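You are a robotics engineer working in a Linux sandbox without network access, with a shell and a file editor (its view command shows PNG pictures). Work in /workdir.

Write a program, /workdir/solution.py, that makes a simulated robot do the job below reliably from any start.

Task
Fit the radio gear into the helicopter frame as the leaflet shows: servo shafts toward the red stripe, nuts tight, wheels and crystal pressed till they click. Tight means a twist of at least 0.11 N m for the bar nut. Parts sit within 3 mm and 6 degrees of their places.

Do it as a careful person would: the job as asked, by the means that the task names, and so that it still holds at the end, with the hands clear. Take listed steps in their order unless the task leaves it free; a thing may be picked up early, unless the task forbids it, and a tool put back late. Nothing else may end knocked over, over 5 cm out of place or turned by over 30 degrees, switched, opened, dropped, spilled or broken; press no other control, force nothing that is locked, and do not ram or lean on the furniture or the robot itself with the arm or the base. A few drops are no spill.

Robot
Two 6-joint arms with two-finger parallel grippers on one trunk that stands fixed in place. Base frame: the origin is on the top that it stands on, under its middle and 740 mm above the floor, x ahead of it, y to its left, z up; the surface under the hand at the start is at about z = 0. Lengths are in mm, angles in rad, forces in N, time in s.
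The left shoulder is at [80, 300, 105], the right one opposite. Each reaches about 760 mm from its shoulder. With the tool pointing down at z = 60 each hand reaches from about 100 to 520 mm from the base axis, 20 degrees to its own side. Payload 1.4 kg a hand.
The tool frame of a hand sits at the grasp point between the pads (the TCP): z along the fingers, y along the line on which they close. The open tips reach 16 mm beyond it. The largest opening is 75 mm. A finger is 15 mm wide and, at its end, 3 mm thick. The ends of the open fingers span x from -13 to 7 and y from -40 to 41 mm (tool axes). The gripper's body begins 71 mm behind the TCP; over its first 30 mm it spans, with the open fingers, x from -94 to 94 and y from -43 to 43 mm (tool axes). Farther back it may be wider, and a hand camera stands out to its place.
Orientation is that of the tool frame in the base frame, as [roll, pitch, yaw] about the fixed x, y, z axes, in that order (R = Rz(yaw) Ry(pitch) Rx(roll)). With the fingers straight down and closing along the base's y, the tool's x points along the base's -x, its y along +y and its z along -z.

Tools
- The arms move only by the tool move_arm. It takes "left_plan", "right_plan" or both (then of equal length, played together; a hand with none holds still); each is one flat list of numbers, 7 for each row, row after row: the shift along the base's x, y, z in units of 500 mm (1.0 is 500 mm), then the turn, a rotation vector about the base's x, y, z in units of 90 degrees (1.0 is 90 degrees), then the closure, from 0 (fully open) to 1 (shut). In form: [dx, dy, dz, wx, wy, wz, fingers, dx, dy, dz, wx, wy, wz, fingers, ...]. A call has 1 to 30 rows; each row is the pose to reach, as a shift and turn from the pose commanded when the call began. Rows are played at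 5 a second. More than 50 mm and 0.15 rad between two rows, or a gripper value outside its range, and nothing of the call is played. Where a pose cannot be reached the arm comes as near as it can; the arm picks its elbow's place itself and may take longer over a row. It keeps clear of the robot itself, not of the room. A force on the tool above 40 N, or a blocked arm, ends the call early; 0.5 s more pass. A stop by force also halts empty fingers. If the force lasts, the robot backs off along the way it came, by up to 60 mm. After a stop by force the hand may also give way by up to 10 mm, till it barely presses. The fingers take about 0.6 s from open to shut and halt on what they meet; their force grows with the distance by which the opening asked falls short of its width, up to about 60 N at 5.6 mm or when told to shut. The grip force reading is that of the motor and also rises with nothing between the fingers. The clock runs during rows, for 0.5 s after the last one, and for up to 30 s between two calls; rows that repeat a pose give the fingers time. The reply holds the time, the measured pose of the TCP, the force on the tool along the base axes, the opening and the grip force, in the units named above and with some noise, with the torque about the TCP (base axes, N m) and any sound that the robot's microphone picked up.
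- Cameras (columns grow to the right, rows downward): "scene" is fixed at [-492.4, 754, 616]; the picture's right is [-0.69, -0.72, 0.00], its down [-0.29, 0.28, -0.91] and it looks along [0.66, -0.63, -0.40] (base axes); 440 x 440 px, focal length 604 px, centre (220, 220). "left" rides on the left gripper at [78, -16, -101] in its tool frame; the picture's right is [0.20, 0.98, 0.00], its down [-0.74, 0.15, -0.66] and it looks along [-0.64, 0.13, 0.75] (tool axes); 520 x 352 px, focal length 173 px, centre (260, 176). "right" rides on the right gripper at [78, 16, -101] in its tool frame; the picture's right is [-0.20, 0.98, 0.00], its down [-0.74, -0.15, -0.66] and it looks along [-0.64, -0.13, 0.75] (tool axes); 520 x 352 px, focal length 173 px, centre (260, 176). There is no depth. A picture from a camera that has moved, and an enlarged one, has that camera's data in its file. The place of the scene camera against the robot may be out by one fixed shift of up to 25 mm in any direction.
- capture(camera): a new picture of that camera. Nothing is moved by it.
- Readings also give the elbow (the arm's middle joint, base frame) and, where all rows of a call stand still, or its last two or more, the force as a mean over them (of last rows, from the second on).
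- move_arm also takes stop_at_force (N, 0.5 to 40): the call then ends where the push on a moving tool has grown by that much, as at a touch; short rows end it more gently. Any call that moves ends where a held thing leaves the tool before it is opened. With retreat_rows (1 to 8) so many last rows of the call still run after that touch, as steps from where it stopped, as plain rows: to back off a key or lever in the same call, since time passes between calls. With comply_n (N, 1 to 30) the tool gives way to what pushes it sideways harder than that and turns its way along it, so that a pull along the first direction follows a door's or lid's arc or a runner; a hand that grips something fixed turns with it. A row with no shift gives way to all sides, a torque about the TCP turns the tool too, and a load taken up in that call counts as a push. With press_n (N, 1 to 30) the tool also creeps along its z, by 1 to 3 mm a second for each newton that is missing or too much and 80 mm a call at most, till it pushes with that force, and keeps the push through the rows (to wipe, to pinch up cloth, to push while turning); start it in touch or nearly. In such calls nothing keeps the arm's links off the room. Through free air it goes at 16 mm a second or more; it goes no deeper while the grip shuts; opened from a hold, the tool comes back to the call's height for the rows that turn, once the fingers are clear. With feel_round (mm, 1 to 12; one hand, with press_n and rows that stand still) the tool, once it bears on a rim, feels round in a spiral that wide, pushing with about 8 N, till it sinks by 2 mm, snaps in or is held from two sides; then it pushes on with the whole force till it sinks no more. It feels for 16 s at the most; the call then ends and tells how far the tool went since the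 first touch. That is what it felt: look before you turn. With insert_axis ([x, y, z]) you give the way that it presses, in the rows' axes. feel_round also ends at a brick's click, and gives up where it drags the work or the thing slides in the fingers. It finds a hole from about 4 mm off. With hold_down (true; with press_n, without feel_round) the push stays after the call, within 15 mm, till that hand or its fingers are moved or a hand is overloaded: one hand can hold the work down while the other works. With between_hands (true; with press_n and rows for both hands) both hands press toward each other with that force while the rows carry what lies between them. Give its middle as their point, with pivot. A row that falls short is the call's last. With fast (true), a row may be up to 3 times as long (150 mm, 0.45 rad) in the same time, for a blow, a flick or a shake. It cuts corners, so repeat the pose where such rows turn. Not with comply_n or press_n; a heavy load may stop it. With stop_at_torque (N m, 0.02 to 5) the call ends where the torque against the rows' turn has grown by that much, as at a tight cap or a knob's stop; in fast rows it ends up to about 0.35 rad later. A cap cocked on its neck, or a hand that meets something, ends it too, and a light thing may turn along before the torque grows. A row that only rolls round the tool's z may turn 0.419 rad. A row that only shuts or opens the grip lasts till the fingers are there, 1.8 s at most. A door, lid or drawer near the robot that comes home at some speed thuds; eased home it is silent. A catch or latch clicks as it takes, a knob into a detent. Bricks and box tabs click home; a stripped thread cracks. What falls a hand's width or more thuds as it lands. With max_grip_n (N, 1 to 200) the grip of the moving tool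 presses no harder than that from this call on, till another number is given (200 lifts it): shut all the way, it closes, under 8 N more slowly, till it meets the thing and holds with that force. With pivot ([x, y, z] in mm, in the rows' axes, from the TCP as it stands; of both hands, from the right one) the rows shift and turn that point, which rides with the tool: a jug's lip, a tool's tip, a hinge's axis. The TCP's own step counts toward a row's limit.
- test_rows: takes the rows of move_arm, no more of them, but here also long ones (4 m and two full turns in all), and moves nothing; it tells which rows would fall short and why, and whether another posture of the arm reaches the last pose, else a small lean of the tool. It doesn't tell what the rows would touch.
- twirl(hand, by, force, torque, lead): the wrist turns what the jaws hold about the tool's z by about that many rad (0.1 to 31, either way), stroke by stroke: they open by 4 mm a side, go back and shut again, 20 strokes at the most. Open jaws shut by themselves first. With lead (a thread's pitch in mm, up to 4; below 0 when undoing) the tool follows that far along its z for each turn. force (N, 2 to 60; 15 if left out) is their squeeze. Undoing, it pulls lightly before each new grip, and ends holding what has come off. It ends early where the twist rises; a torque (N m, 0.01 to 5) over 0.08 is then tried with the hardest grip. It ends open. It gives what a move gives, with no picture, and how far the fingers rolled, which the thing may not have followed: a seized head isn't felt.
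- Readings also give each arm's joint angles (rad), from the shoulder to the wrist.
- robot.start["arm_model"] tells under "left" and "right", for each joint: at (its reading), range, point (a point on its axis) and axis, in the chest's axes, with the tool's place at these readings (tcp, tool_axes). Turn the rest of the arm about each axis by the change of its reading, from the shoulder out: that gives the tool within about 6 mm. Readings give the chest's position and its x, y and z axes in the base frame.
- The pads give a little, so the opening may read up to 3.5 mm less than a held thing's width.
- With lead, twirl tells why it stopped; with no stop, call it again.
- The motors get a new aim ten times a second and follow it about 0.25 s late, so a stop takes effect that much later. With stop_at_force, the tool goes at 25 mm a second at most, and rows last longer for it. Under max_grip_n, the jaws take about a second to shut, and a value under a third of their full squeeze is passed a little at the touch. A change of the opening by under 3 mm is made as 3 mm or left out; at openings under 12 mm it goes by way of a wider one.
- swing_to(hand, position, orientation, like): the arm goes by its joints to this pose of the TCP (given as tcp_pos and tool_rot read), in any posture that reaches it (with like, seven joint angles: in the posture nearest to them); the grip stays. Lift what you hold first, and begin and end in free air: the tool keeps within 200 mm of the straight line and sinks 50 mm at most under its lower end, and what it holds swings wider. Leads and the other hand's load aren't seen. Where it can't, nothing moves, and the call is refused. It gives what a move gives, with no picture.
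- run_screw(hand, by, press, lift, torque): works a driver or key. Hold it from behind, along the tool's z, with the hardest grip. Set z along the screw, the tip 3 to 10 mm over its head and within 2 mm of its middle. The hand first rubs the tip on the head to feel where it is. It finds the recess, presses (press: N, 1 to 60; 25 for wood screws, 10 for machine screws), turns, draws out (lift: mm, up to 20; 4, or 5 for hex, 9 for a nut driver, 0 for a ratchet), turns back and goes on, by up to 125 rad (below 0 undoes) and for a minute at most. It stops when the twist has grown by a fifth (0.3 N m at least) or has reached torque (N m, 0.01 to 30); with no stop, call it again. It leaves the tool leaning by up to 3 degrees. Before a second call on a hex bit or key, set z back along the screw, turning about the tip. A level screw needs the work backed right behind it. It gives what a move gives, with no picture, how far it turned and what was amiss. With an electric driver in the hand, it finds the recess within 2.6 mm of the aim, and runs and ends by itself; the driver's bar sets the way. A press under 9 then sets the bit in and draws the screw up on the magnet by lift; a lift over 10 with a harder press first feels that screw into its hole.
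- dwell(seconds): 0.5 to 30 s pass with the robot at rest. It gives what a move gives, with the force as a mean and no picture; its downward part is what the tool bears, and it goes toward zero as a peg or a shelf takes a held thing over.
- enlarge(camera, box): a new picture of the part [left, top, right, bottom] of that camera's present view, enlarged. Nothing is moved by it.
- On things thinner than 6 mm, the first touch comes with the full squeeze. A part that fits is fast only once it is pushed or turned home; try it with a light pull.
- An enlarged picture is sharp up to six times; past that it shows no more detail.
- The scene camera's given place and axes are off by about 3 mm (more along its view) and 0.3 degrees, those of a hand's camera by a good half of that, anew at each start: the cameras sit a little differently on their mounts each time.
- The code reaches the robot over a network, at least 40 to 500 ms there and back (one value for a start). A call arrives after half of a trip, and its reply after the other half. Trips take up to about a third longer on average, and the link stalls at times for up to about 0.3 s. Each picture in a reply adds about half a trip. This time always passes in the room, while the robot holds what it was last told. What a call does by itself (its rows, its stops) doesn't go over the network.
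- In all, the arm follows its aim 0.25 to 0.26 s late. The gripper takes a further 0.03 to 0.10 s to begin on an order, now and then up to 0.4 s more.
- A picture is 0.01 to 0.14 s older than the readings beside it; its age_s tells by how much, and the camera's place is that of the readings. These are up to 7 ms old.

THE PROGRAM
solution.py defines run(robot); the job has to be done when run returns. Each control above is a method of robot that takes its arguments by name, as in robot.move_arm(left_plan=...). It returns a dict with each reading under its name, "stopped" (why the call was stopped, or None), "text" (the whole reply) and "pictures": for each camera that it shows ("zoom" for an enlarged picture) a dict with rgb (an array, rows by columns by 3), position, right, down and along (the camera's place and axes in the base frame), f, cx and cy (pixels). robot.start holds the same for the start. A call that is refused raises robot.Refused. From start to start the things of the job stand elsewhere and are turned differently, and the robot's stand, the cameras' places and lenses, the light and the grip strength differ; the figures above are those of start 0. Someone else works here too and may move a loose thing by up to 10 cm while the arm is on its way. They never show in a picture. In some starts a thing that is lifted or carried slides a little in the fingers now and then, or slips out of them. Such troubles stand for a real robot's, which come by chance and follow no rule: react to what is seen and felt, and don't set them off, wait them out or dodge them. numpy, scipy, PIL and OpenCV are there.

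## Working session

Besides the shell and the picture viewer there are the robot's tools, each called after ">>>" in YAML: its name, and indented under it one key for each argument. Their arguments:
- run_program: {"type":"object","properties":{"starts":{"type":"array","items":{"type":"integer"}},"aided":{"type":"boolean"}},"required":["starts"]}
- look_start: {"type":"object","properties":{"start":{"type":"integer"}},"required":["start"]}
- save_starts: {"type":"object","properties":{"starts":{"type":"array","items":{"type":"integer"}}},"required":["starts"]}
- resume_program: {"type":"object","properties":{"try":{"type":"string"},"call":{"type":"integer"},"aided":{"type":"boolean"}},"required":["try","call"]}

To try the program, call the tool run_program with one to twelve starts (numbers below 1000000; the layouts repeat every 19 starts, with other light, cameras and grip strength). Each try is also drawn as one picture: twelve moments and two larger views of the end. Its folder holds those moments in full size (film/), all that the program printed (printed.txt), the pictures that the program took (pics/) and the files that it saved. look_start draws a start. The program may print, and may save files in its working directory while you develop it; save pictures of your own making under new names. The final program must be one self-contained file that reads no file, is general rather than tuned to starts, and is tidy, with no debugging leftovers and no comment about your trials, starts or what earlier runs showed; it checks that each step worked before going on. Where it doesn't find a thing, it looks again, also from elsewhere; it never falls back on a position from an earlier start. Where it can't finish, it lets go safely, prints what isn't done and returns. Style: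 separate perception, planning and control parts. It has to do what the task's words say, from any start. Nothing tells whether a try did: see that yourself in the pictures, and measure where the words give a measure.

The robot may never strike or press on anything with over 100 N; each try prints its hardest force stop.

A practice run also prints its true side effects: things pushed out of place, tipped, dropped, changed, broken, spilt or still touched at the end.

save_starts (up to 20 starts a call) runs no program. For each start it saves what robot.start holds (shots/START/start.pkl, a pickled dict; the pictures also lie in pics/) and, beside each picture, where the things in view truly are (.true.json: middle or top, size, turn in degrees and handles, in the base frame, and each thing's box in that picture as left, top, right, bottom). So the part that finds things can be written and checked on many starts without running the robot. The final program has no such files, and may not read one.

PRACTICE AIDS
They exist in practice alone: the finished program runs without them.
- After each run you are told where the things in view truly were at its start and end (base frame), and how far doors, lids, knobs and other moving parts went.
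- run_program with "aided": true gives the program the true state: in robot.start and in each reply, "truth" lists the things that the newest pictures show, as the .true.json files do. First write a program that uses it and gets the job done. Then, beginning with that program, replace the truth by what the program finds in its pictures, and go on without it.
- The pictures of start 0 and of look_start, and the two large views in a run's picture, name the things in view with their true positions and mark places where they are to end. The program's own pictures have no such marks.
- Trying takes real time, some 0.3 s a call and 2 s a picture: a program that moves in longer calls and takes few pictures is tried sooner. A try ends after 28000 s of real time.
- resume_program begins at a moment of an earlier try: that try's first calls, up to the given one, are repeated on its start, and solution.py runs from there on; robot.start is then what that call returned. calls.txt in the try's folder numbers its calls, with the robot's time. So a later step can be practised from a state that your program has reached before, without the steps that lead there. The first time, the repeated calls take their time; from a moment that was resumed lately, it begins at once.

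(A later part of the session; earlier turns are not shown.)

```bash
cd /workdir && cat src/e_calibration.py src/f_find.py src/g_scene.py
```

```text
# ======================================================================================
# Perception: where a hand truly is
# ======================================================================================

JOINT_STIFFNESS = np.array([80, 80, 80, 10, 10, 10.])
PLAY_TORQUE = 0.3


class Calibration:
    """Learns from pictures how an arm's readings relate to its true posture in the world.

    Each joint has an offset, play and flex, the camera sits a little off its mount, and the
    arm stands somewhere beside the helicopter frame, which serves as the gauge.
    """
    MEAN = np.r_[[0, -0.005, 0, 0, 0, 0], np.full(6, -0.0027), -0.0007 * np.array([0, 1, 1, 3, 3, 3]), np.zeros(6)]
    SPREAD = np.r_[[0.001, 0.008, 0.008, 0.06, 0.06, 0.06], np.full(6, 0.0008),
                   0.0003 * np.array([1, 1, 1, 5, 5, 5]), [1.5] * 3, [0.003] * 3]
    BASE_SPREAD = np.array([100, 100, 6, 0.005, 0.005, 1])
    JOINT_NOISE = np.array([4, 4, 4, 8, 8, 8]) * 1e-4

    def __init__(self, hand, nominal_mount):
        self.hand, self.nominal_mount = hand, nominal_mount
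        self.errors = self.MEAN.copy()
        self.base = np.eye(4)
        self.finger_fits, self.sightings = [], []

    @property
    def mount(self):
        return nudged(self.nominal_mount, self.errors[18:])

    def terms(self, joints, lag):
        """What multiplies each joint's offset, play and flex, given how far it trails its aim."""
        torque = JOINT_STIFFNESS * lag - weight_torque(self.hand, joints)
        return np.array([np.ones(6), np.tanh(torque / PLAY_TORQUE), torque])

    def correction(self, terms):
        """True joint angles less read ones."""
        return (terms * self.errors[:18].reshape(3, 6)).sum(-2)

    def tool(self, joints):
        """The tool's pose in the world for true joint angles."""
        return self.base @ tool_pose(self.hand, joints)

    def joints(self, tool):
        """The true joint angles for a pose of the tool in the world."""
        return joints_for(self.hand, inverse(self.base) @ tool)

    def jacobian(self, joints, point):
        return np.kron(np.eye(2), self.base[:3, :3]) @ jacobian(self.hand, joints, carry(inverse(self.base), point))

    def add_fingers(self, mount, information):
        """Take in the camera's pose on the hand, as a picture of the fingers gives it."""
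        self.finger_fits.append((step_between(self.nominal_mount, mount), loosened(information, 0.3, 0.001)))
        self.solve()

    def add_frame(self, joints, lag, camera, fit):
        """Take in a fit of the frame to views that had this camera pose and these readings."""
        seen = fit.pose @ pose(FRAME.middle)
        arm = self.jacobian(joints, seen[:3, 3]) * self.JOINT_NOISE
        blur = 4 * np.linalg.inv(fit.information + 1e-6 * np.eye(6)) + np.linalg.inv(stiffness(0.15, 0.002))
        self.sightings.append((joints, self.terms(joints, lag), inverse(camera) @ seen, np.linalg.inv(blur + arm @ arm.T)))
        self.solve()

    def solve(self):
        foot = pose(shoulder(self.hand))
        for _ in range(4):
            weight = np.diag(np.r_[self.SPREAD, self.BASE_SPREAD] ** -2.0)
            pull = weight @ np.r_[self.MEAN - self.errors, (foot - self.base @ foot)[2, 3] * Z,
                                  np.cross(self.base[:3, 2], Z)]
            for offset, certainty in self.finger_fits:
                weight[18:24, 18:24] += certainty
                pull[18:24] += certainty @ (offset - self.errors[18:])
            if self.sightings:
                rows, miss, weights = self.mismatch()
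                weight += np.einsum("nij,nkj->ik", rows @ weights, rows)
                pull += np.einsum("nij,nj->i", rows @ weights, miss)
            step = np.linalg.solve(weight, pull)
            self.errors += step[:24]
            self.base = nudged(self.base @ foot, step[24:]) @ inverse(foot)

    def mismatch(self):
        """For each sighting: how the unknowns move it, how far it is off, and its robust weight."""
        joints, terms, seen, weights = map(np.array, zip(*self.sightings))
        tool, points, axes = chain(self.hand, joints + self.correction(terms))
        tool, points, axes = self.base @ tool, carry(self.base, points), axes @ self.base[:3, :3].T
        camera = tool @ self.mount
        seen = camera @ seen

        def turning(about, through):
            return np.concatenate([np.cross(about, seen[:, None, :3, 3] - through), about], -1)

        def free(directions, through):
            return np.concatenate([np.concatenate([directions, 0 * directions], -1), turning(directions, through)], 1)

        rows = np.concatenate([(turning(axes, points)[:, None] * terms[..., None]).reshape(-1, 18, 6),
                               free(np.swapaxes(tool[:, :3, :3], 1, 2), camera[:, None, :3, 3]),
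                               free(np.tile(np.eye(3), (len(seen), 1, 1)), points[:, :1])], 1)
        miss = step_between(seen, pose(FRAME.middle))
        misfit = np.einsum("ni,nij,nj->n", miss, weights, miss)
        return rows, miss, weights / (1 + misfit / 30)[:, None, None] ** 0.7



# ======================================================================================
# Perception: finding things
# ======================================================================================

RANDOM = np.random.default_rng(1)
BENCH_PITCH = 2.5
BENCH = np.stack([*np.mgrid[-490:135:BENCH_PITCH, -410:350:BENCH_PITCH], np.zeros((250, 304))], -1)


class Evidence:
    """What a view shows beyond the bodies that are known to be in it."""
    COARSE = 4

    def __init__(self, view, bodies):
        self.view, self.bodies = view, [*bodies, *view.blockers]
        pixels = np.mgrid[1.5:view.size[0]:self.COARSE, 1.5:view.size[1]:self.COARSE].T
        hits = cast(self.bodies, view.eye, view.eye + view.rays(pixels.reshape(-1, 2)))
        self.depth, material, self.which = (hit.reshape(pixels.shape[:2]) for hit in hits)
        self.suits = colour_table()[:, view.binned]
        self.known = np.zeros(view.binned.shape, np.float32)
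        for index in np.unique(material[material >= 0]):
            np.maximum(self.known, self.suits[index] * self.spread(material == index), out=self.known)
        self.hidden = self.spread(self.which >= len(bodies))

    def spread(self, mask):
        grown = cv2.dilate(mask.astype(np.uint8), np.ones((3, 3), np.uint8))
        return cv2.resize(grown, self.view.size, interpolation=cv2.INTER_NEAREST)

    def spots(self, kind, ground):
        """Places, with strengths, where a patch of a part's colours and size is unexplained."""
        new = self.suits[[MATERIAL[name] for name in kind.colours]].max(0) - self.known - self.hidden
        points = BENCH + (ground.under(BENCH) + np.ptp(kind.shape.corners, 0).min() * 0.7)[..., None] * Z
        heat = cv2.remap(np.maximum(new, 0), self.view.project(points)[0].astype(np.float32), None, cv2.INTER_LINEAR)
        width = kind.patch / BENCH_PITCH
        heat = cv2.GaussianBlur(heat, (0, 0), 0.25 * width) - cv2.GaussianBlur(heat, (0, 0), 0.9 * width)
        peaks = (heat > 0.26) & (heat == cv2.dilate(heat, np.ones((2 * round(0.7 * width) + 1,) * 2)))
        return list(zip(heat[peaks], points[peaks]))

    def explains(self, points):
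        """Whether the view sees past each point onto something that is known."""
        clear = cv2.erode(cv2.blur(self.known, (5, 5)), np.ones((3, 3))) * (1 - self.hidden)
        pixels, depth = self.view.project(points)
        pixels = pixels.astype(np.float32)
        return (cv2.remap(clear, pixels, None, cv2.INTER_NEAREST) > 0.45) & (
            depth < cv2.remap(self.depth, pixels / self.COARSE, None, cv2.INTER_NEAREST))

    def lookup(self, points, materials):
        """How well each point's colour suits its material and the backdrop, and if it shows."""
        pixels, depth = self.view.project(points)
        u, v = (np.clip(pixels[..., k] + 0.5, 0, self.view.size[k] - 1).astype(np.intp) for k in (0, 1))
        shows = (np.abs(u - pixels[..., 0]) + np.abs(v - pixels[..., 1]) <= 1) & (
            depth < self.depth[v // self.COARSE, u // self.COARSE] + 5)
        return self.suits[materials, v, u], self.known[v, u], shows

    def gain(self, shape, poses):
        """The area (mm^2) that the shape would explain at each pose, less that it would spoil."""
        points, normals, materials = shape.skin
        sight = unit(carry(inverse(poses), self.view.eye) - shape.middle)
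        suits, known, shows = self.lookup(carry(poses, points), materials)
        return (np.maximum(sight @ normals.T, 0) * (suits - 0.8 * known - 0.2) * shows).sum(-1)

    def agreement(self, body):
        """How well the colours agree with a body (0 to 1), the share of it that shows, and its gain."""
        view = self.view
        pixels = view.project(carry(body.pose, body.shape.corners))[0]
        (left, top), (right, bottom) = pixels.min(0), pixels.max(0)
        rays = view.rays(np.mgrid[left:right:64j, top:bottom:64j].reshape(2, -1).T)
        depth, material, _ = cast([body], view.eye, view.eye + rays)
        on = material >= 0
        suits, known, shows = self.lookup(view.eye + rays[on] * depth[on, None], material[on])
        area = (right - left) * (bottom - top) * (depth[on] / view.f / 63) ** 2
        gain = (suits - 0.8 * known - 0.2) * shows @ area
        return suits @ shows / (shows.sum() + 1e-9), shows.sum() / (len(shows) + 1e-9), gain

    def lacks(self, part):
        """Whether the part's place is well in view and the part is not there."""
        if not in_plain_view(self.view.camera, part.middle[None])[0]:
            return False
        agreement, shown, _ = self.agreement(part)
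        return shown > 0.7 and agreement < 0.25


def climb(poses, score, vary, rounds=7):
    """Improve many guesses side by side, dropping the worse half each round."""
    values, budget = score(poses), len(poses)
    for step in range(rounds):
        keep = np.argsort(-values)[:max(len(poses) // 2, 8)]
        poses, values = poses[keep], values[keep]
        trials = vary(np.repeat(poses, budget // len(poses), 0), 0.72 ** step)
        results = score(trials).reshape(len(poses), -1)
        best = trials.reshape(len(poses), -1, 4, 4)[np.arange(len(poses)), results.argmax(1)]
        better = results.max(1) > values
        poses[better], values[better] = best[better], results.max(1)[better]
    order = np.argsort(-values)
    return poses[order], values[order]


def jiggled(poses, pivot, shift, twist):
    """Poses moved at random, turning about a point of theirs."""
    steps = RANDOM.normal(size=(len(poses), 6)) * np.r_[shift, twist] * RANDOM.uniform(0.3, 1.3, (len(poses), 1))
    return nudged(poses @ pose(pivot), steps) @ pose(-pivot)


def upright(up):
    """A rotation that makes a direction point up."""
    return turn(np.pi * X) if up[2] < -0.999 else swing(up, Z)


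def fit_part(shape, guess, views, others, prior, slack, pivot=None):
    """Fit a part's edges; a wheel is also turned till its dots lie on the dark spots."""
    fit = fit_edges(shape, guess, views, others, prior, slack, pivot=pivot)
    if shape is not WHEEL:
        return fit
    turns = pose(rotation=turn(np.arange(-15, 15, 2)[:, None] * DEG * Z))
    light = sum(view.sample(view.project(carry(fit.pose @ turns, WHEEL_DOTS))[0], 1).sum((1, 2)) for view in views)
    best = turns[light.argmin()]
    return fit_edges(shape, fit.pose @ best, views, others, prior, 0.5, guess @ best, pivot)


@dataclass
class Sighting:
    """A part's pose as the views give it, and how well its edges and colours agree."""
    pose: np.ndarray
    support: float
    agreement: float
    shown: float
    merit: float

    @property
    def sure(self):
        return self.shown > 0.5 and min(self.support, self.agreement) > 0.5 and self.support + self.agreement > 1.25


class Finder:
    """Finds the pose of a loose part in a few views, with the other bodies known."""

    def __init__(self, views, bodies, relief):
        self.views, self.bodies, self.relief = views, bodies, relief
        self.evidence = [Evidence(view, bodies) for view in views]

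    def gain(self, shape, poses):
        return sum(evidence.gain(shape, poses) for evidence in self.evidence) / len(self.evidence)

    def guesses(self, kind, near, rest):
        """Likely poses near a point, with their gains: with a direction up or, for None, leaning anyhow."""
        shape, leaning = kind.shape, rest is None
        if leaning:
            turns = Rotation.random(800, RANDOM).as_matrix()
        else:
            turns = turn(np.linspace(0, 2 * np.pi, 120)[:, None] * Z) @ upright(rest)
        shift = min(0.2 * shape.radius, 6) * (X + Y)
        twist = min(0.4, 12 / shape.radius) * (Z + leaning * (X + Y))

        def score(poses):
            return self.gain(shape, poses) / shape.area - 0.03 * self.relief.wobble(shape, poses)

        def vary(poses, scale):
            slid = poses @ pose(RANDOM.normal(0, 0.1 * scale, (len(poses), 3)) * (shape.high - shape.low))
            return self.relief.settle(shape, jiggled(slid, shape.middle, shift * scale, twist * scale))

        along = RANDOM.normal(0, 0.15, (len(turns), 3)) * (shape.high - shape.low)
        distinct = []
        for guess, value in zip(*climb(vary(pose(near, turns) @ pose(along - shape.middle), 0.4), score, vary)):
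            if all(kind.difference(guess, known) > 0.4 * shape.radius for known, _ in distinct):
                distinct.append((guess, value))
        return distinct[:4 if leaning else 2]

    def glimpse(self, kind, near):
        """Roughly where a part's middle would be near a point; None if it would explain little."""
        guess, gain = max((self.guesses(kind, near, rest)[0] for rest in kind.rests[:2]), key=lambda g: g[1])
        return carry(guess, kind.shape.middle) if gain > 0.04 else None

    def fit(self, kind, guess, leaning, slack=2.0):
        """Fit a guess to each view on its own, since the views disagree a little, and merge the fits."""
        shape, middle = kind.shape, pose(kind.shape.middle)
        prior = stiffness([5, 5, 1.5], 0.15) if leaning else stiffness([5, 5, 0.3], [0.003, 0.003, 0.15])
        weight, pull, marks = prior.copy(), np.zeros(6), []
        for view, evidence in zip(self.views, self.evidence):
            fit = fit_part(shape, guess, [view], self.bodies, prior, slack)
            agreement, shown, gain = evidence.agreement(Body(shape, fit.pose))
            edges = (fit.support - 0.45) * fit.count * shape.spacing / (6 * shape.radius)
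            marks.append((shown + 1e-6, fit.support, agreement, edges + gain / shape.area))
            certainty = loosened(fit.information, 0.5, 0.01)
            weight += certainty
            pull += certainty @ step_between(guess @ middle, kind.nearest(fit.pose, guess) @ middle)
        merged = nudged(guess @ middle, np.linalg.solve(weight, pull)) @ inverse(middle)
        shown, support, agreement, merit = np.transpose(marks)
        likely = 0.1 * merged[2, 2] - 0.15 * leaning - 0.03 * self.relief.wobble(shape, merged)
        return Sighting(merged, np.average(support, weights=shown), np.average(agreement, weights=shown),
                        shown.max(), merit.mean() + likely)

    def locate(self, kind, near, expected=None):
        """The best sighting of a part near a point, or None."""
        shape = kind.shape
        around = near + RANDOM.uniform(-1, 1, (80, 3)) * (shape.radius + 3)
        uneven = np.ptp(self.relief.under(around)) > 2
        found = [] if expected is None else [self.fit(kind, expected, expected[2, 2] < 0.999, 3)]
        for leaning in (False, True):
            if leaning and any(s.sure and (s.support > 0.9 or not uneven) for s in found):
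                break
            guesses = [g for rest in ([None] if leaning else kind.rests) for g in self.guesses(kind, near, rest)]
            enough = max(max(value for _, value in guesses) - 0.25, 0.05)
            fits = [self.fit(kind, guess, leaning) for guess, value in guesses if value > enough]
            if fits:
                best = max(fits, key=lambda s: s.merit)
                fits += [self.fit(kind, flipped, leaning) for flipped in self.flips(kind, best.pose, leaning)]
            found += fits
        return max(found, key=lambda s: s.merit, default=None)

    def flips(self, kind, frame, leaning):
        """Poses with much the same outline, which only details tell apart."""
        middle, flips = pose(kind.shape.middle), [frame]
        quarters = [np.pi / 2 * Z] if kind.shape is GYRO else []
        for vector in [np.pi * X, np.pi * Y, np.pi * Z] + quarters:
            flip = frame @ middle @ pose(rotation=turn(vector)) @ inverse(middle)
            rests = leaning or ((flip @ kind.twins)[:, 2, :3] @ np.transpose(kind.rests)).max() > 0.999
            if rests and all(kind.difference(flip, known) > 1 for known in flips):
                flips.append(flip)
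        return flips[1:]


def mat_colour_in(rgb):
    """The colour of the mat: the bluest of the bright, nearly grey areas."""
    features = colour_features(cv2.GaussianBlur(rgb, (0, 0), 2)[::3, ::3]).reshape(-1, 3)
    bright = features[features[:, 0] > np.percentile(features[:, 0], 90) - 0.5]
    grey = bright[norm(bright[:, 1:]) <= max(0.18, np.percentile(norm(bright[:, 1:]), 5))]
    warmth = grey[:, 1:].sum(1)
    return np.median(grey[warmth <= np.percentile(warmth, 8) + 0.015], 0)


def fit_frame(views, start, others, slack, prior):
    """Fit the helicopter frame's edges, from a guess of where it appears to be."""
    return fit_edges(FRAME, start, views, [Body(GROUND, shifted(start, -8 * Z)), *others], prior, slack)


def find_frame(views, guesses, shift, twist):
    """The best fit of the frame that is reached from these guesses of its pose."""
    evidence = [Evidence(view, []) for view in views]
    for seen in evidence:
        seen.known = np.maximum(seen.suits[MATERIAL["mat"]], seen.suits[MATERIAL["wood"]] / 2)
        seen.suits[MATERIAL["red"]] *= 4
    poses, _ = climb(guesses, lambda poses: sum(seen.gain(FRAME, poses) for seen in evidence),
                     lambda poses, scale: jiggled(poses, FRAME.middle, shift * scale, twist * scale), 9)
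    best = None
    for guess in [*poses[:4], *jiggled(poses, FRAME.middle, [4] * 3, [0.02] * 3)]:
        fit = fit_frame(views, guess, [], 5, stiffness(8, 0.04))
        if best is None or fit.support > best.support:
            best = fit_frame(views, fit.pose, [], 2, stiffness(8, 0.04))
        if best.support > 0.8:
            break
    return best


class Scene:
    """What is known of the bench: the fixtures, the parts, and how high anything else may be."""
    LEVELS = np.array([5, 14, 25, 40, 55, 70, 90, 110, 130])
    PITCH = 5

    def __init__(self, robot_bodies):
        self.parts = []
        self.fixtures = [Body(shape, np.eye(4)) for shape in (FRAME, GROUND, HOLDER, LEAFLET)]
        self.ground = Relief(self.fixtures + robot_bodies)
        cells = np.stack(np.mgrid[:Relief.SIZE[0]:self.PITCH, :Relief.SIZE[1]:self.PITCH], -1)
        self.grid = np.dstack([cells + Relief.CORNER + self.PITCH // 2, np.zeros(cells.shape[:2])])
        self.unseen = np.where(self.ground.under(self.grid) > 0, 0, self.LEVELS[-1]).astype(np.float32)

    def others(self, part=None):
        return [known for known in self.parts if known is not part]

    def bodies(self, without=None):
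        return self.fixtures + self.others(without)

    def relief(self, without=None):
        return Relief(self.others(without), self.ground)

    def finder(self, views, without=None):
        return Finder(views, self.bodies(without), self.relief(without))

    def of_kind(self, kind):
        return [part for part in self.parts if part.kind is kind]

    def missing(self):
        return [kind for kind in KINDS.values() if len(self.of_kind(kind)) < kind.count]

    def carve(self, evidence):
        """Lower the height of the unknown wherever a view sees through it."""
        for level in self.LEVELS[:-1]:
            clear = evidence.explains(self.grid + level * Z) & (self.unseen > level)
            self.unseen[clear] = level if level > self.LEVELS[0] else 0

    def clutter(self):
        """Heights of things that are neither fixtures nor parts, on the grid of a relief."""
        solid = cv2.morphologyEx(self.unseen, cv2.MORPH_OPEN, np.ones((5, 5)))
        return cv2.resize(solid, Relief.SIZE[::-1], interpolation=cv2.INTER_NEAREST)
```

```bash
cd /workdir && cat src/h_plan.py src/h_zgrasp.py
```

```text
# ======================================================================================
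# Planning: room for the hand, paths and viewpoints
# ======================================================================================

@lru_cache(32)
def finger_points(opening):
    """Points over the two fingers, closest together at the tips."""
    points = []
    for z in (16, 12, 7, 1, -6, -14, -24, -35, -46, -56):
        front, rear, inner, back = (np.interp(-z, -FINGER[:, 0], FINGER[:, k]) for k in (1, 2, 3, 4))
        for share in np.linspace(0, 1, 4 if z > 0 else 6):
            x = front + 1 + share * (rear - front - 1)
            points += [(x, inner, z), (x, back + share * (inner + 3 - back), z)]
    points = np.array(points) + opening / 2 * Y
    return np.vstack([points, points * [1, -1, 1]])


BODY_POINTS = np.vstack([HAND_BODY.corners, HAND_BODY.skin[0][:150]])


def strain(joints):
    """A cost for postures near the joints' limits or the arm's full stretch; infinite beyond."""
    room = np.minimum(joints - JOINT_LOW, JOINT_HIGH - joints)
    cost = (np.maximum(1 - room / 0.25, 0) ** 2).sum(-1)
    return np.where(room.min(-1) > 0.06, cost, np.inf)


def arm_balls(calibration, joints):
    """Centres and radii of balls that cover an arm and its hand."""
    tool, points, _ = chain(calibration.hand, joints)
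    forearm = np.linspace(points[2], points[3], 4)
    hand = carry(tool, [[-44, 0, -160], [-44, 0, -75], [80, 0, -110], [0, 0, -15]])
    return carry(calibration.base, np.vstack([forearm, hand])), np.array([65, 60, 60, 55, 55, 75, 40, 45])


def room_between(balls, others):
    return (norm(balls[0][:, None] - others[0]) - balls[1][:, None] - others[1]).min()


class Space:
    """The room that a hand has among the things on the bench."""

    def __init__(self, relief, clutter, other_hand):
        self.relief, self.other_hand = relief, other_hand
        self.tight, self.roomy, self.wide = (self.grown(relief.heights, by) for by in (1, 4, 12))
        self.clutter = self.grown(clutter, 4)

    @staticmethod
    def grown(heights, by):
        kernel = cv2.MORPH_ELLIPSE if by < 5 else cv2.MORPH_RECT
        return cv2.dilate(heights, cv2.getStructuringElement(kernel, (2 * by + 1,) * 2))

    def gaps(self, points, *maps):
        cells = self.relief.cells(points)
        return [(points[..., 2] - heights[cells]).min(-1) for heights in maps]

    def headroom(self, tools, opening, load=()):
        """How far (mm) the hand and its load are above everything, with a wide berth."""
        points = carry(tools, np.vstack([BODY_POINTS, finger_points(round(opening))[::3], *load]))
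        apart = norm(points[..., :2] - self.other_hand[:2]).min(-1) > 100
        return np.where(apart, np.minimum(*self.gaps(points, self.wide, self.clutter)), -np.inf)

    def crowding(self, tools, opening):
        """A cost for working this close to things; infinite where the hand would meet one."""
        tight, roomy, soft = self.gaps(carry(tools, finger_points(round(opening))), self.tight, self.roomy, self.clutter)
        body = carry(tools, BODY_POINTS)
        near, wide, brushing = self.gaps(body, self.roomy, self.wide, self.clutter)
        cost = (np.clip(-roomy / 4, 0, 1) + np.clip(1 - wide / 12, 0, 1.5) ** 2
                + np.maximum(-np.minimum(soft, brushing), 0) / 8)
        apart = norm(body[..., :2] - self.other_hand[:2]).min(-1) > 110
        return np.where((tight > -0.3) & (near > 3) & apart, cost, np.inf)


def plan_path(calibration, space, start, end, opening, load=(), berth=25):
    """Postures from one to another, raised at the shoulder wherever the way is not clear."""
    ends = calibration.tool(np.array([start, end]))
    count = int(max(norm(ends[1, :3, 3] - ends[0, :3, 3]) / 10, np.abs(end - start).max() / 0.06)) + 3
    path = np.linspace(start, end, count)
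    shares = np.linspace(0, count - 1, count)
    first, last = np.minimum(space.headroom(ends, opening, load), berth)
    wanted = np.minimum(np.minimum(first + 8 * shares, last + 8 * shares[::-1]), berth) - 1
    lifts = np.arange(0, 0.9, 0.03)
    room = space.headroom(calibration.tool(path[:, None] - lifts[:, None] * SHOULDER_JOINT), opening, load)
    needed = lifts[(room >= np.minimum(wanted, room.max(1))[:, None]).argmax(1)]
    raised = (needed - 0.02 * np.abs(shares[:, None] - shares)).max(1)
    return np.vstack([start, path - raised[:, None] * SHOULDER_JOINT, end])


class Viewpoints:
    """Random reachable postures from which a hand's camera has a target above its fingers."""

    def __init__(self, calibration, targets, distances, elevations, count=1500):
        targets = np.reshape(targets, (-1, 3))
        self.targets = targets[RANDOM.integers(len(targets), size=count)]
        azimuth, roll = RANDOM.uniform(0, 2 * np.pi, (2, count, 1))
        gaze = turn(azimuth * Z) @ turn((90 + RANDOM.uniform(*elevations, (count, 1))) * DEG * Y) @ turn(roll * Z)
        in_picture = RANDOM.uniform([-0.45, -0.65, 1], [0.45, -0.35, 1], (count, 3))
        eyes = self.targets - gaze[..., 2] * RANDOM.uniform(*distances, (count, 1))
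        cameras = pose(eyes, gaze @ swing(in_picture, Z))
        tools = cameras @ inverse(calibration.mount)
        joints = calibration.joints(tools)
        good = strain(joints) < 0.5
        self.targets, self.cameras, self.tools, self.joints = (a[good] for a in (self.targets, cameras, tools, joints))
        self.eyes = self.cameras[:, :3, 3]

    def best(self, cost, space, opening, load=(), bodies=()):
        """The cheapest posture that is clear of things and has a free line of sight, or None."""
        for k in np.argsort(cost):
            if space.headroom(self.tools[k], opening, load) > 25:
                if (cast(bodies, self.eyes[k], self.targets[k] + 6 * COMPASS + 3 * Z)[0] > 0.97).mean() > 0.8:
                    return self.joints[k]
        return None


def in_plain_view(cameras, points):
    """Whether each camera has each point near, below it and clear of its fingers."""
    local = carry(inverse(cameras), points)
    away = norm(local)
    flat = local[..., :2] / np.maximum(local[..., 2:], 1e-3)
    steep = cameras[..., 2:3, 3] - points[:, 2] > 0.62 * away
    return steep & (away < 430) & (np.abs(flat[..., 0]) < 1.35) & (np.abs(flat[..., 1] + 0.55) < 0.38)


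# ======================================================================================
# Planning: grasps and regrasps
# ======================================================================================

# Points of the pad (tool x, z) that may meet the part, with their costs: the middle, or a corner.
PINCHES = (((0, 11), 0.0), ((4, 13), 0.7), ((-4, 13), 0.7))
LEANS = np.arange(48) * 7.5 * DEG
HOVER = 32.0
REGRASP_COST = 2.5


def box_holds(shape):
    """Holds for a box: across each pair of faces, at the middle or near any edge."""
    size, holds = shape.high - shape.low, []
    for axis in np.eye(3):
        points = [shape.middle + way * (size / 2 - 6) for way in BOX_RESTS if not way @ axis]
        holds.append((axis, size @ axis, size @ axis, [(point, 0.005 * size @ axis) for point in points]))
    return holds


# For each kind: closing axis, width there, width to be cleared, and contact points with costs.
HOLDS = {
    "servo": [(Y, 20, 20, [((0, 0, 30.5), 0), ((0, 0, 33), 0.25), ((0, 0, 22), 0.1)]),
              (X, 40, 50, [((0, 4, 11), 0.3), ((0, -4, 11), 0.3)]),
              (Z, 36, 40, [((-8, 3, 18), 0.6), ((-8, -3, 18), 0.6)])],
    "bar": [(X, 16, 16, [((0, 0, 8), 0), ((0, 0, 11), 0.2)]), (Y, 16, 16, [((0, 0, 12.5), 0.5)])],
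    "nut": [(Y, 17.7, 18, [((0, 0, 6), 0), ((0, 0, 8), 0.2)])],
    "wheel": [(Y, 23, 23, [((0, 0, 6), 0), ((0, 0, 7.5), 0.3)])],
    "crystal": [(Y, 12, 12, [((0, 0, 18.5), 0), ((1, 0, 16.5), 0.2), ((-1, 0, 16.5), 0.2)]),
                (X, 6, 6, [((0, 0, 18.5), 0)])],
    "receiver": box_holds(RECEIVER), "gyro": box_holds(GYRO), "battery": box_holds(BATTERY)}


@dataclass(eq=False)
class Grasp:
    """The tool's pose in a part's axes, with the point of contact and the widths there."""
    tool: np.ndarray
    contact: np.ndarray
    width: float
    span: float
    cost: float

    def closed_on(self, grip):
        """A part's pose in the tool's axes once the fingers have squared and centred it."""
        squared = swing(grip[:3, :3] @ self.tool[:3, 1], Y) @ grip[:3, :3]
        return pose(carry(grip, self.contact) * [1, 0, 1], squared) @ pose(-self.contact)


@lru_cache
def grasps_of(kind):
    grasps = []
    for axis, width, span, contacts in HOLDS[kind.name]:
        for closing in [axis] if kind.symmetry > 1 and not axis[2] else [axis, -axis]:
            down = -X if axis[2] else -Z
            axes = turn(LEANS[:, None] * closing) @ np.c_[np.cross(closing, down), closing, down]
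            for (contact, cost), ((x, z), extra) in itertools.product(contacts, PINCHES[:3 if width < 25 else 1]):
                for tool in pose(contact, axes) @ pose([-x, 0, -z]):
                    if kind.shape.distances(carry(tool, finger_points(round(width) + 2))).min() > 0.2:
                        grasps.append(Grasp(tool, np.array(contact, float), width, span, cost + extra))
    return np.array(grasps)


def retreat(tool):
    """The way out of a grasp: upward, but never along the line on which the fingers close."""
    closing = tool[..., :3, 1]
    return unit(Z - closing * closing[..., 2:])


def hovering(tool, by=HOVER):
    return shifted(tool, by * retreat(tool))


@dataclass
class Transfer:
    """One carry: the hand, its grasp, the part's pose before and after, and whether that is its seat."""
    hand: str
    grasp: Grasp
    start: np.ndarray
    end: np.ndarray
    final: bool
    cost: float


class TransferPlanner:
    """Finds the next carry that brings a part toward its seat, by way of a regrasp if need be."""
    SPOTS = [(x, y) for x in (-105, -140, -175, -207, -270) for y in range(-260, 261, 20)]

    def __init__(self, part, calibrations, spaces, shunned=()):
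        self.part, self.kind, self.calibrations, self.spaces = part, part.kind, calibrations, spaces
        self.relief = spaces["right"].relief
        self.shunned = shunned

    def costs(self, hand, poses, grasps, finesse, checked=True):
        """The cost of each grasp (last axis) with the part at each pose."""
        tools = poses @ np.array([grasp.tool for grasp in grasps]).reshape(-1, 4, 4)
        calibration = self.calibrations[hand]
        lean = angle_between(tools[..., :3, 2], -Z)
        slant = np.abs(tools[..., 2, 1])
        cost = np.where((lean < 62 * DEG) & (slant < 0.55), (0.1 + 0.4 * finesse) * (lean / 0.5) ** 2 + 6 * slant ** 2, np.inf)
        for by in (0, HOVER):
            fine = np.isfinite(cost)
            if fine.any():
                joints = calibration.joints(hovering(tools[fine], by))
                cost[fine] += strain(joints) + finesse * np.fmax((1.35 - joints[:, 2]) / 0.4, 0) ** 2
        spans = np.array([grasp.span for grasp in grasps])
        for span in set(spans) if checked else ():
            fine = np.isfinite(cost) & (spans == span)
            if fine.any():
                cost[fine] += np.concatenate([self.spaces[hand].crowding(some, span + 8)
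                                              for some in np.array_split(tools[fine], fine.sum() // 500 + 1)])
        return cost

    def plan(self, seat):
        """The best carry, or None."""
        grasps = grasps_of(self.kind)
        own = np.array([grasp.cost for grasp in grasps])
        starts, seats = self.part.pose @ self.kind.twins, seat @ self.kind.twins
        pick = {hand: self.costs(hand, starts[:, None], grasps, 0.2) + own + self.dislike(hand, starts, grasps)
                for hand in HANDS}
        put = {hand: self.costs(hand, seats[:, None], grasps, 1.0) for hand in HANDS}
        options = []
        for hand in HANDS:
            total = pick[hand].min(0) + put[hand].min(0) + own
            k = total.argmin()
            options.append(Transfer(hand, grasps[k], starts[pick[hand][:, k].argmin()],
                                    seats[put[hand][:, k].argmin()], True, total[k]))
        onward = {hand: put[hand].min(0) + 2 * own for hand in HANDS}
        bound = min(c.min() for c in pick.values()) + min(c.min() for c in onward.values()) + REGRASP_COST
        if bound < min(option.cost for option in options):
            options += self.regrasps(grasps, starts, pick, onward)
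        best = min(options, key=lambda option: option.cost)
        return best if np.isfinite(best.cost) else None

    def dislike(self, hand, starts, grasps):
        """A cost for grasps like those that have failed."""
        tools = starts[:, None] @ np.array([grasp.tool for grasp in grasps])
        return sum(1.5 * (np.abs(tools - failed)[..., :3, :3].max((-1, -2)) < 0.2)
                   for failed_hand, failed in self.shunned if failed_hand == hand)

    def free_spots(self):
        """A few places, apart from one another, with the most room round them."""
        spots = np.c_[self.SPOTS, np.zeros(len(self.SPOTS))]
        spots[:, 2] = self.relief.under(spots)
        ring = carry(pose(rotation=turn(np.arange(40)[:, None] * np.pi / 20 * Z)), X)
        radii = np.arange(2, 110, 6)
        rise = self.relief.under(spots[:, None, None] + radii[:, None, None] * ring) - spots[:, 2, None, None]
        blocked = np.where(radii < 0.8 * self.kind.shape.radius, np.abs(rise).max(2), rise.max(2)) > 1
        room = np.where(blocked.any(1), radii[blocked.argmax(1)], radii[-1]) * (spots[:, 2] <= MAT_TOP + 1)
        chosen = []
        for k in np.argsort(-room):
            if room[k] > min(self.kind.shape.radius, 40) + 8 and all(norm(spots[k] - spot) > 70 for spot in chosen):
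                chosen.append(spots[k])
        return chosen[:8]

    def stations(self):
        """Poses in which the part can be set down and taken anew."""
        kind = self.kind
        rests = [Z] if self.part.pose[2, 2] > -0.3 else [Z] + [up for up in (X, Y, -Y) if up[0] or kind.symmetry < 3]
        yaws = np.arange(0, 2 * np.pi / kind.symmetry - 0.01, np.pi / 6)
        return np.array([pose(spot, turn(yaw * Z) @ upright(up)) @ pose(-kind.shape.middle)
                         for spot in self.free_spots() for up in rests for yaw in yaws]).reshape(-1, 4, 4)

    def regrasps(self, grasps, starts, pick, onward):
        """Carries to stations, each costed with what remains to be done from there."""
        shape, twins = self.kind.shape, self.kind.twins
        stations = self.stations()
        if not len(stations):
            return []
        stations = self.relief.settle(shape, stations)
        stations = stations[np.ptp(self.relief.under(carry(stations, shape.skin[0] * 1.1)), 1) < 1]
        remaining = 9.0 - 3 * (stations[:, 2, 2] - self.part.pose[2, 2])
        for hand in HANDS:
            best = np.argsort(onward[hand])[:12]
            again = self.costs(hand, (stations[:, None] @ twins)[:, :, None], grasps[best], 0.2) + onward[hand][best]
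            remaining = np.minimum(remaining, again.min((1, 2)))
        remaining += REGRASP_COST + norm(stations[:, :3, 3] - self.part.middle) / 500
        options = []
        for hand in HANDS:
            usable = np.flatnonzero(np.isfinite(pick[hand].min(0)))
            for k in np.argsort(remaining)[:40] if len(usable) else ():
                if remaining[k] + pick[hand].min() > min([option.cost for option in options], default=np.inf) or len(options) > 16 * (1 + HANDS.index(hand)):
                    break
                releases, tilt_cost = self.releases(stations[k] @ twins[::max(1, len(twins) // 12)], grasps[usable])
                total = self.costs(hand, releases, grasps[usable], 0.2) + tilt_cost + pick[hand].min(0)[usable]
                best = np.unravel_index(total.argmin(), total.shape)
                if np.isfinite(total[best]):
                    start = starts[pick[hand][:, usable[best[-1]]].argmin()]
                    options.append(Transfer(hand, grasps[usable[best[-1]]], start, releases[best], False, total[best] + remaining[k]))
        return options

    def releases(self, poses, grasps):
        """For each tilt, pose and grasp: the part tipped about the closing line, so little that it falls back."""
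        shape = self.kind.shape
        size = np.ptp(carry(poses[0], shape.corners), 0)
        safe = 0.6 * np.arctan2(min(shape.high[:2] - shape.low[:2]), size[2])
        tilts = np.linspace(-1, 1, 5 if self.part.pose[2, 2] < 0.8 else 1) * min(safe, 0.4) * (self.part.pose[2, 2] < 0.8)
        closing = np.array([grasp.tool[:3, 1] for grasp in grasps])
        middle = pose(shape.middle)
        tipped = (poses @ middle)[:, None] @ pose(rotation=turn(tilts[:, None, None, None] * closing)) @ inverse(middle)
        floor = carry(poses[0], shape.corners)[:, 2].min()
        lowest = (tipped[..., 2, :3] @ shape.corners.T).min(-1) + tipped[..., 2, 3]
        return shifted(tipped, (floor - lowest)[..., None] * Z), (tilts[:, None, None] / safe) ** 2
```

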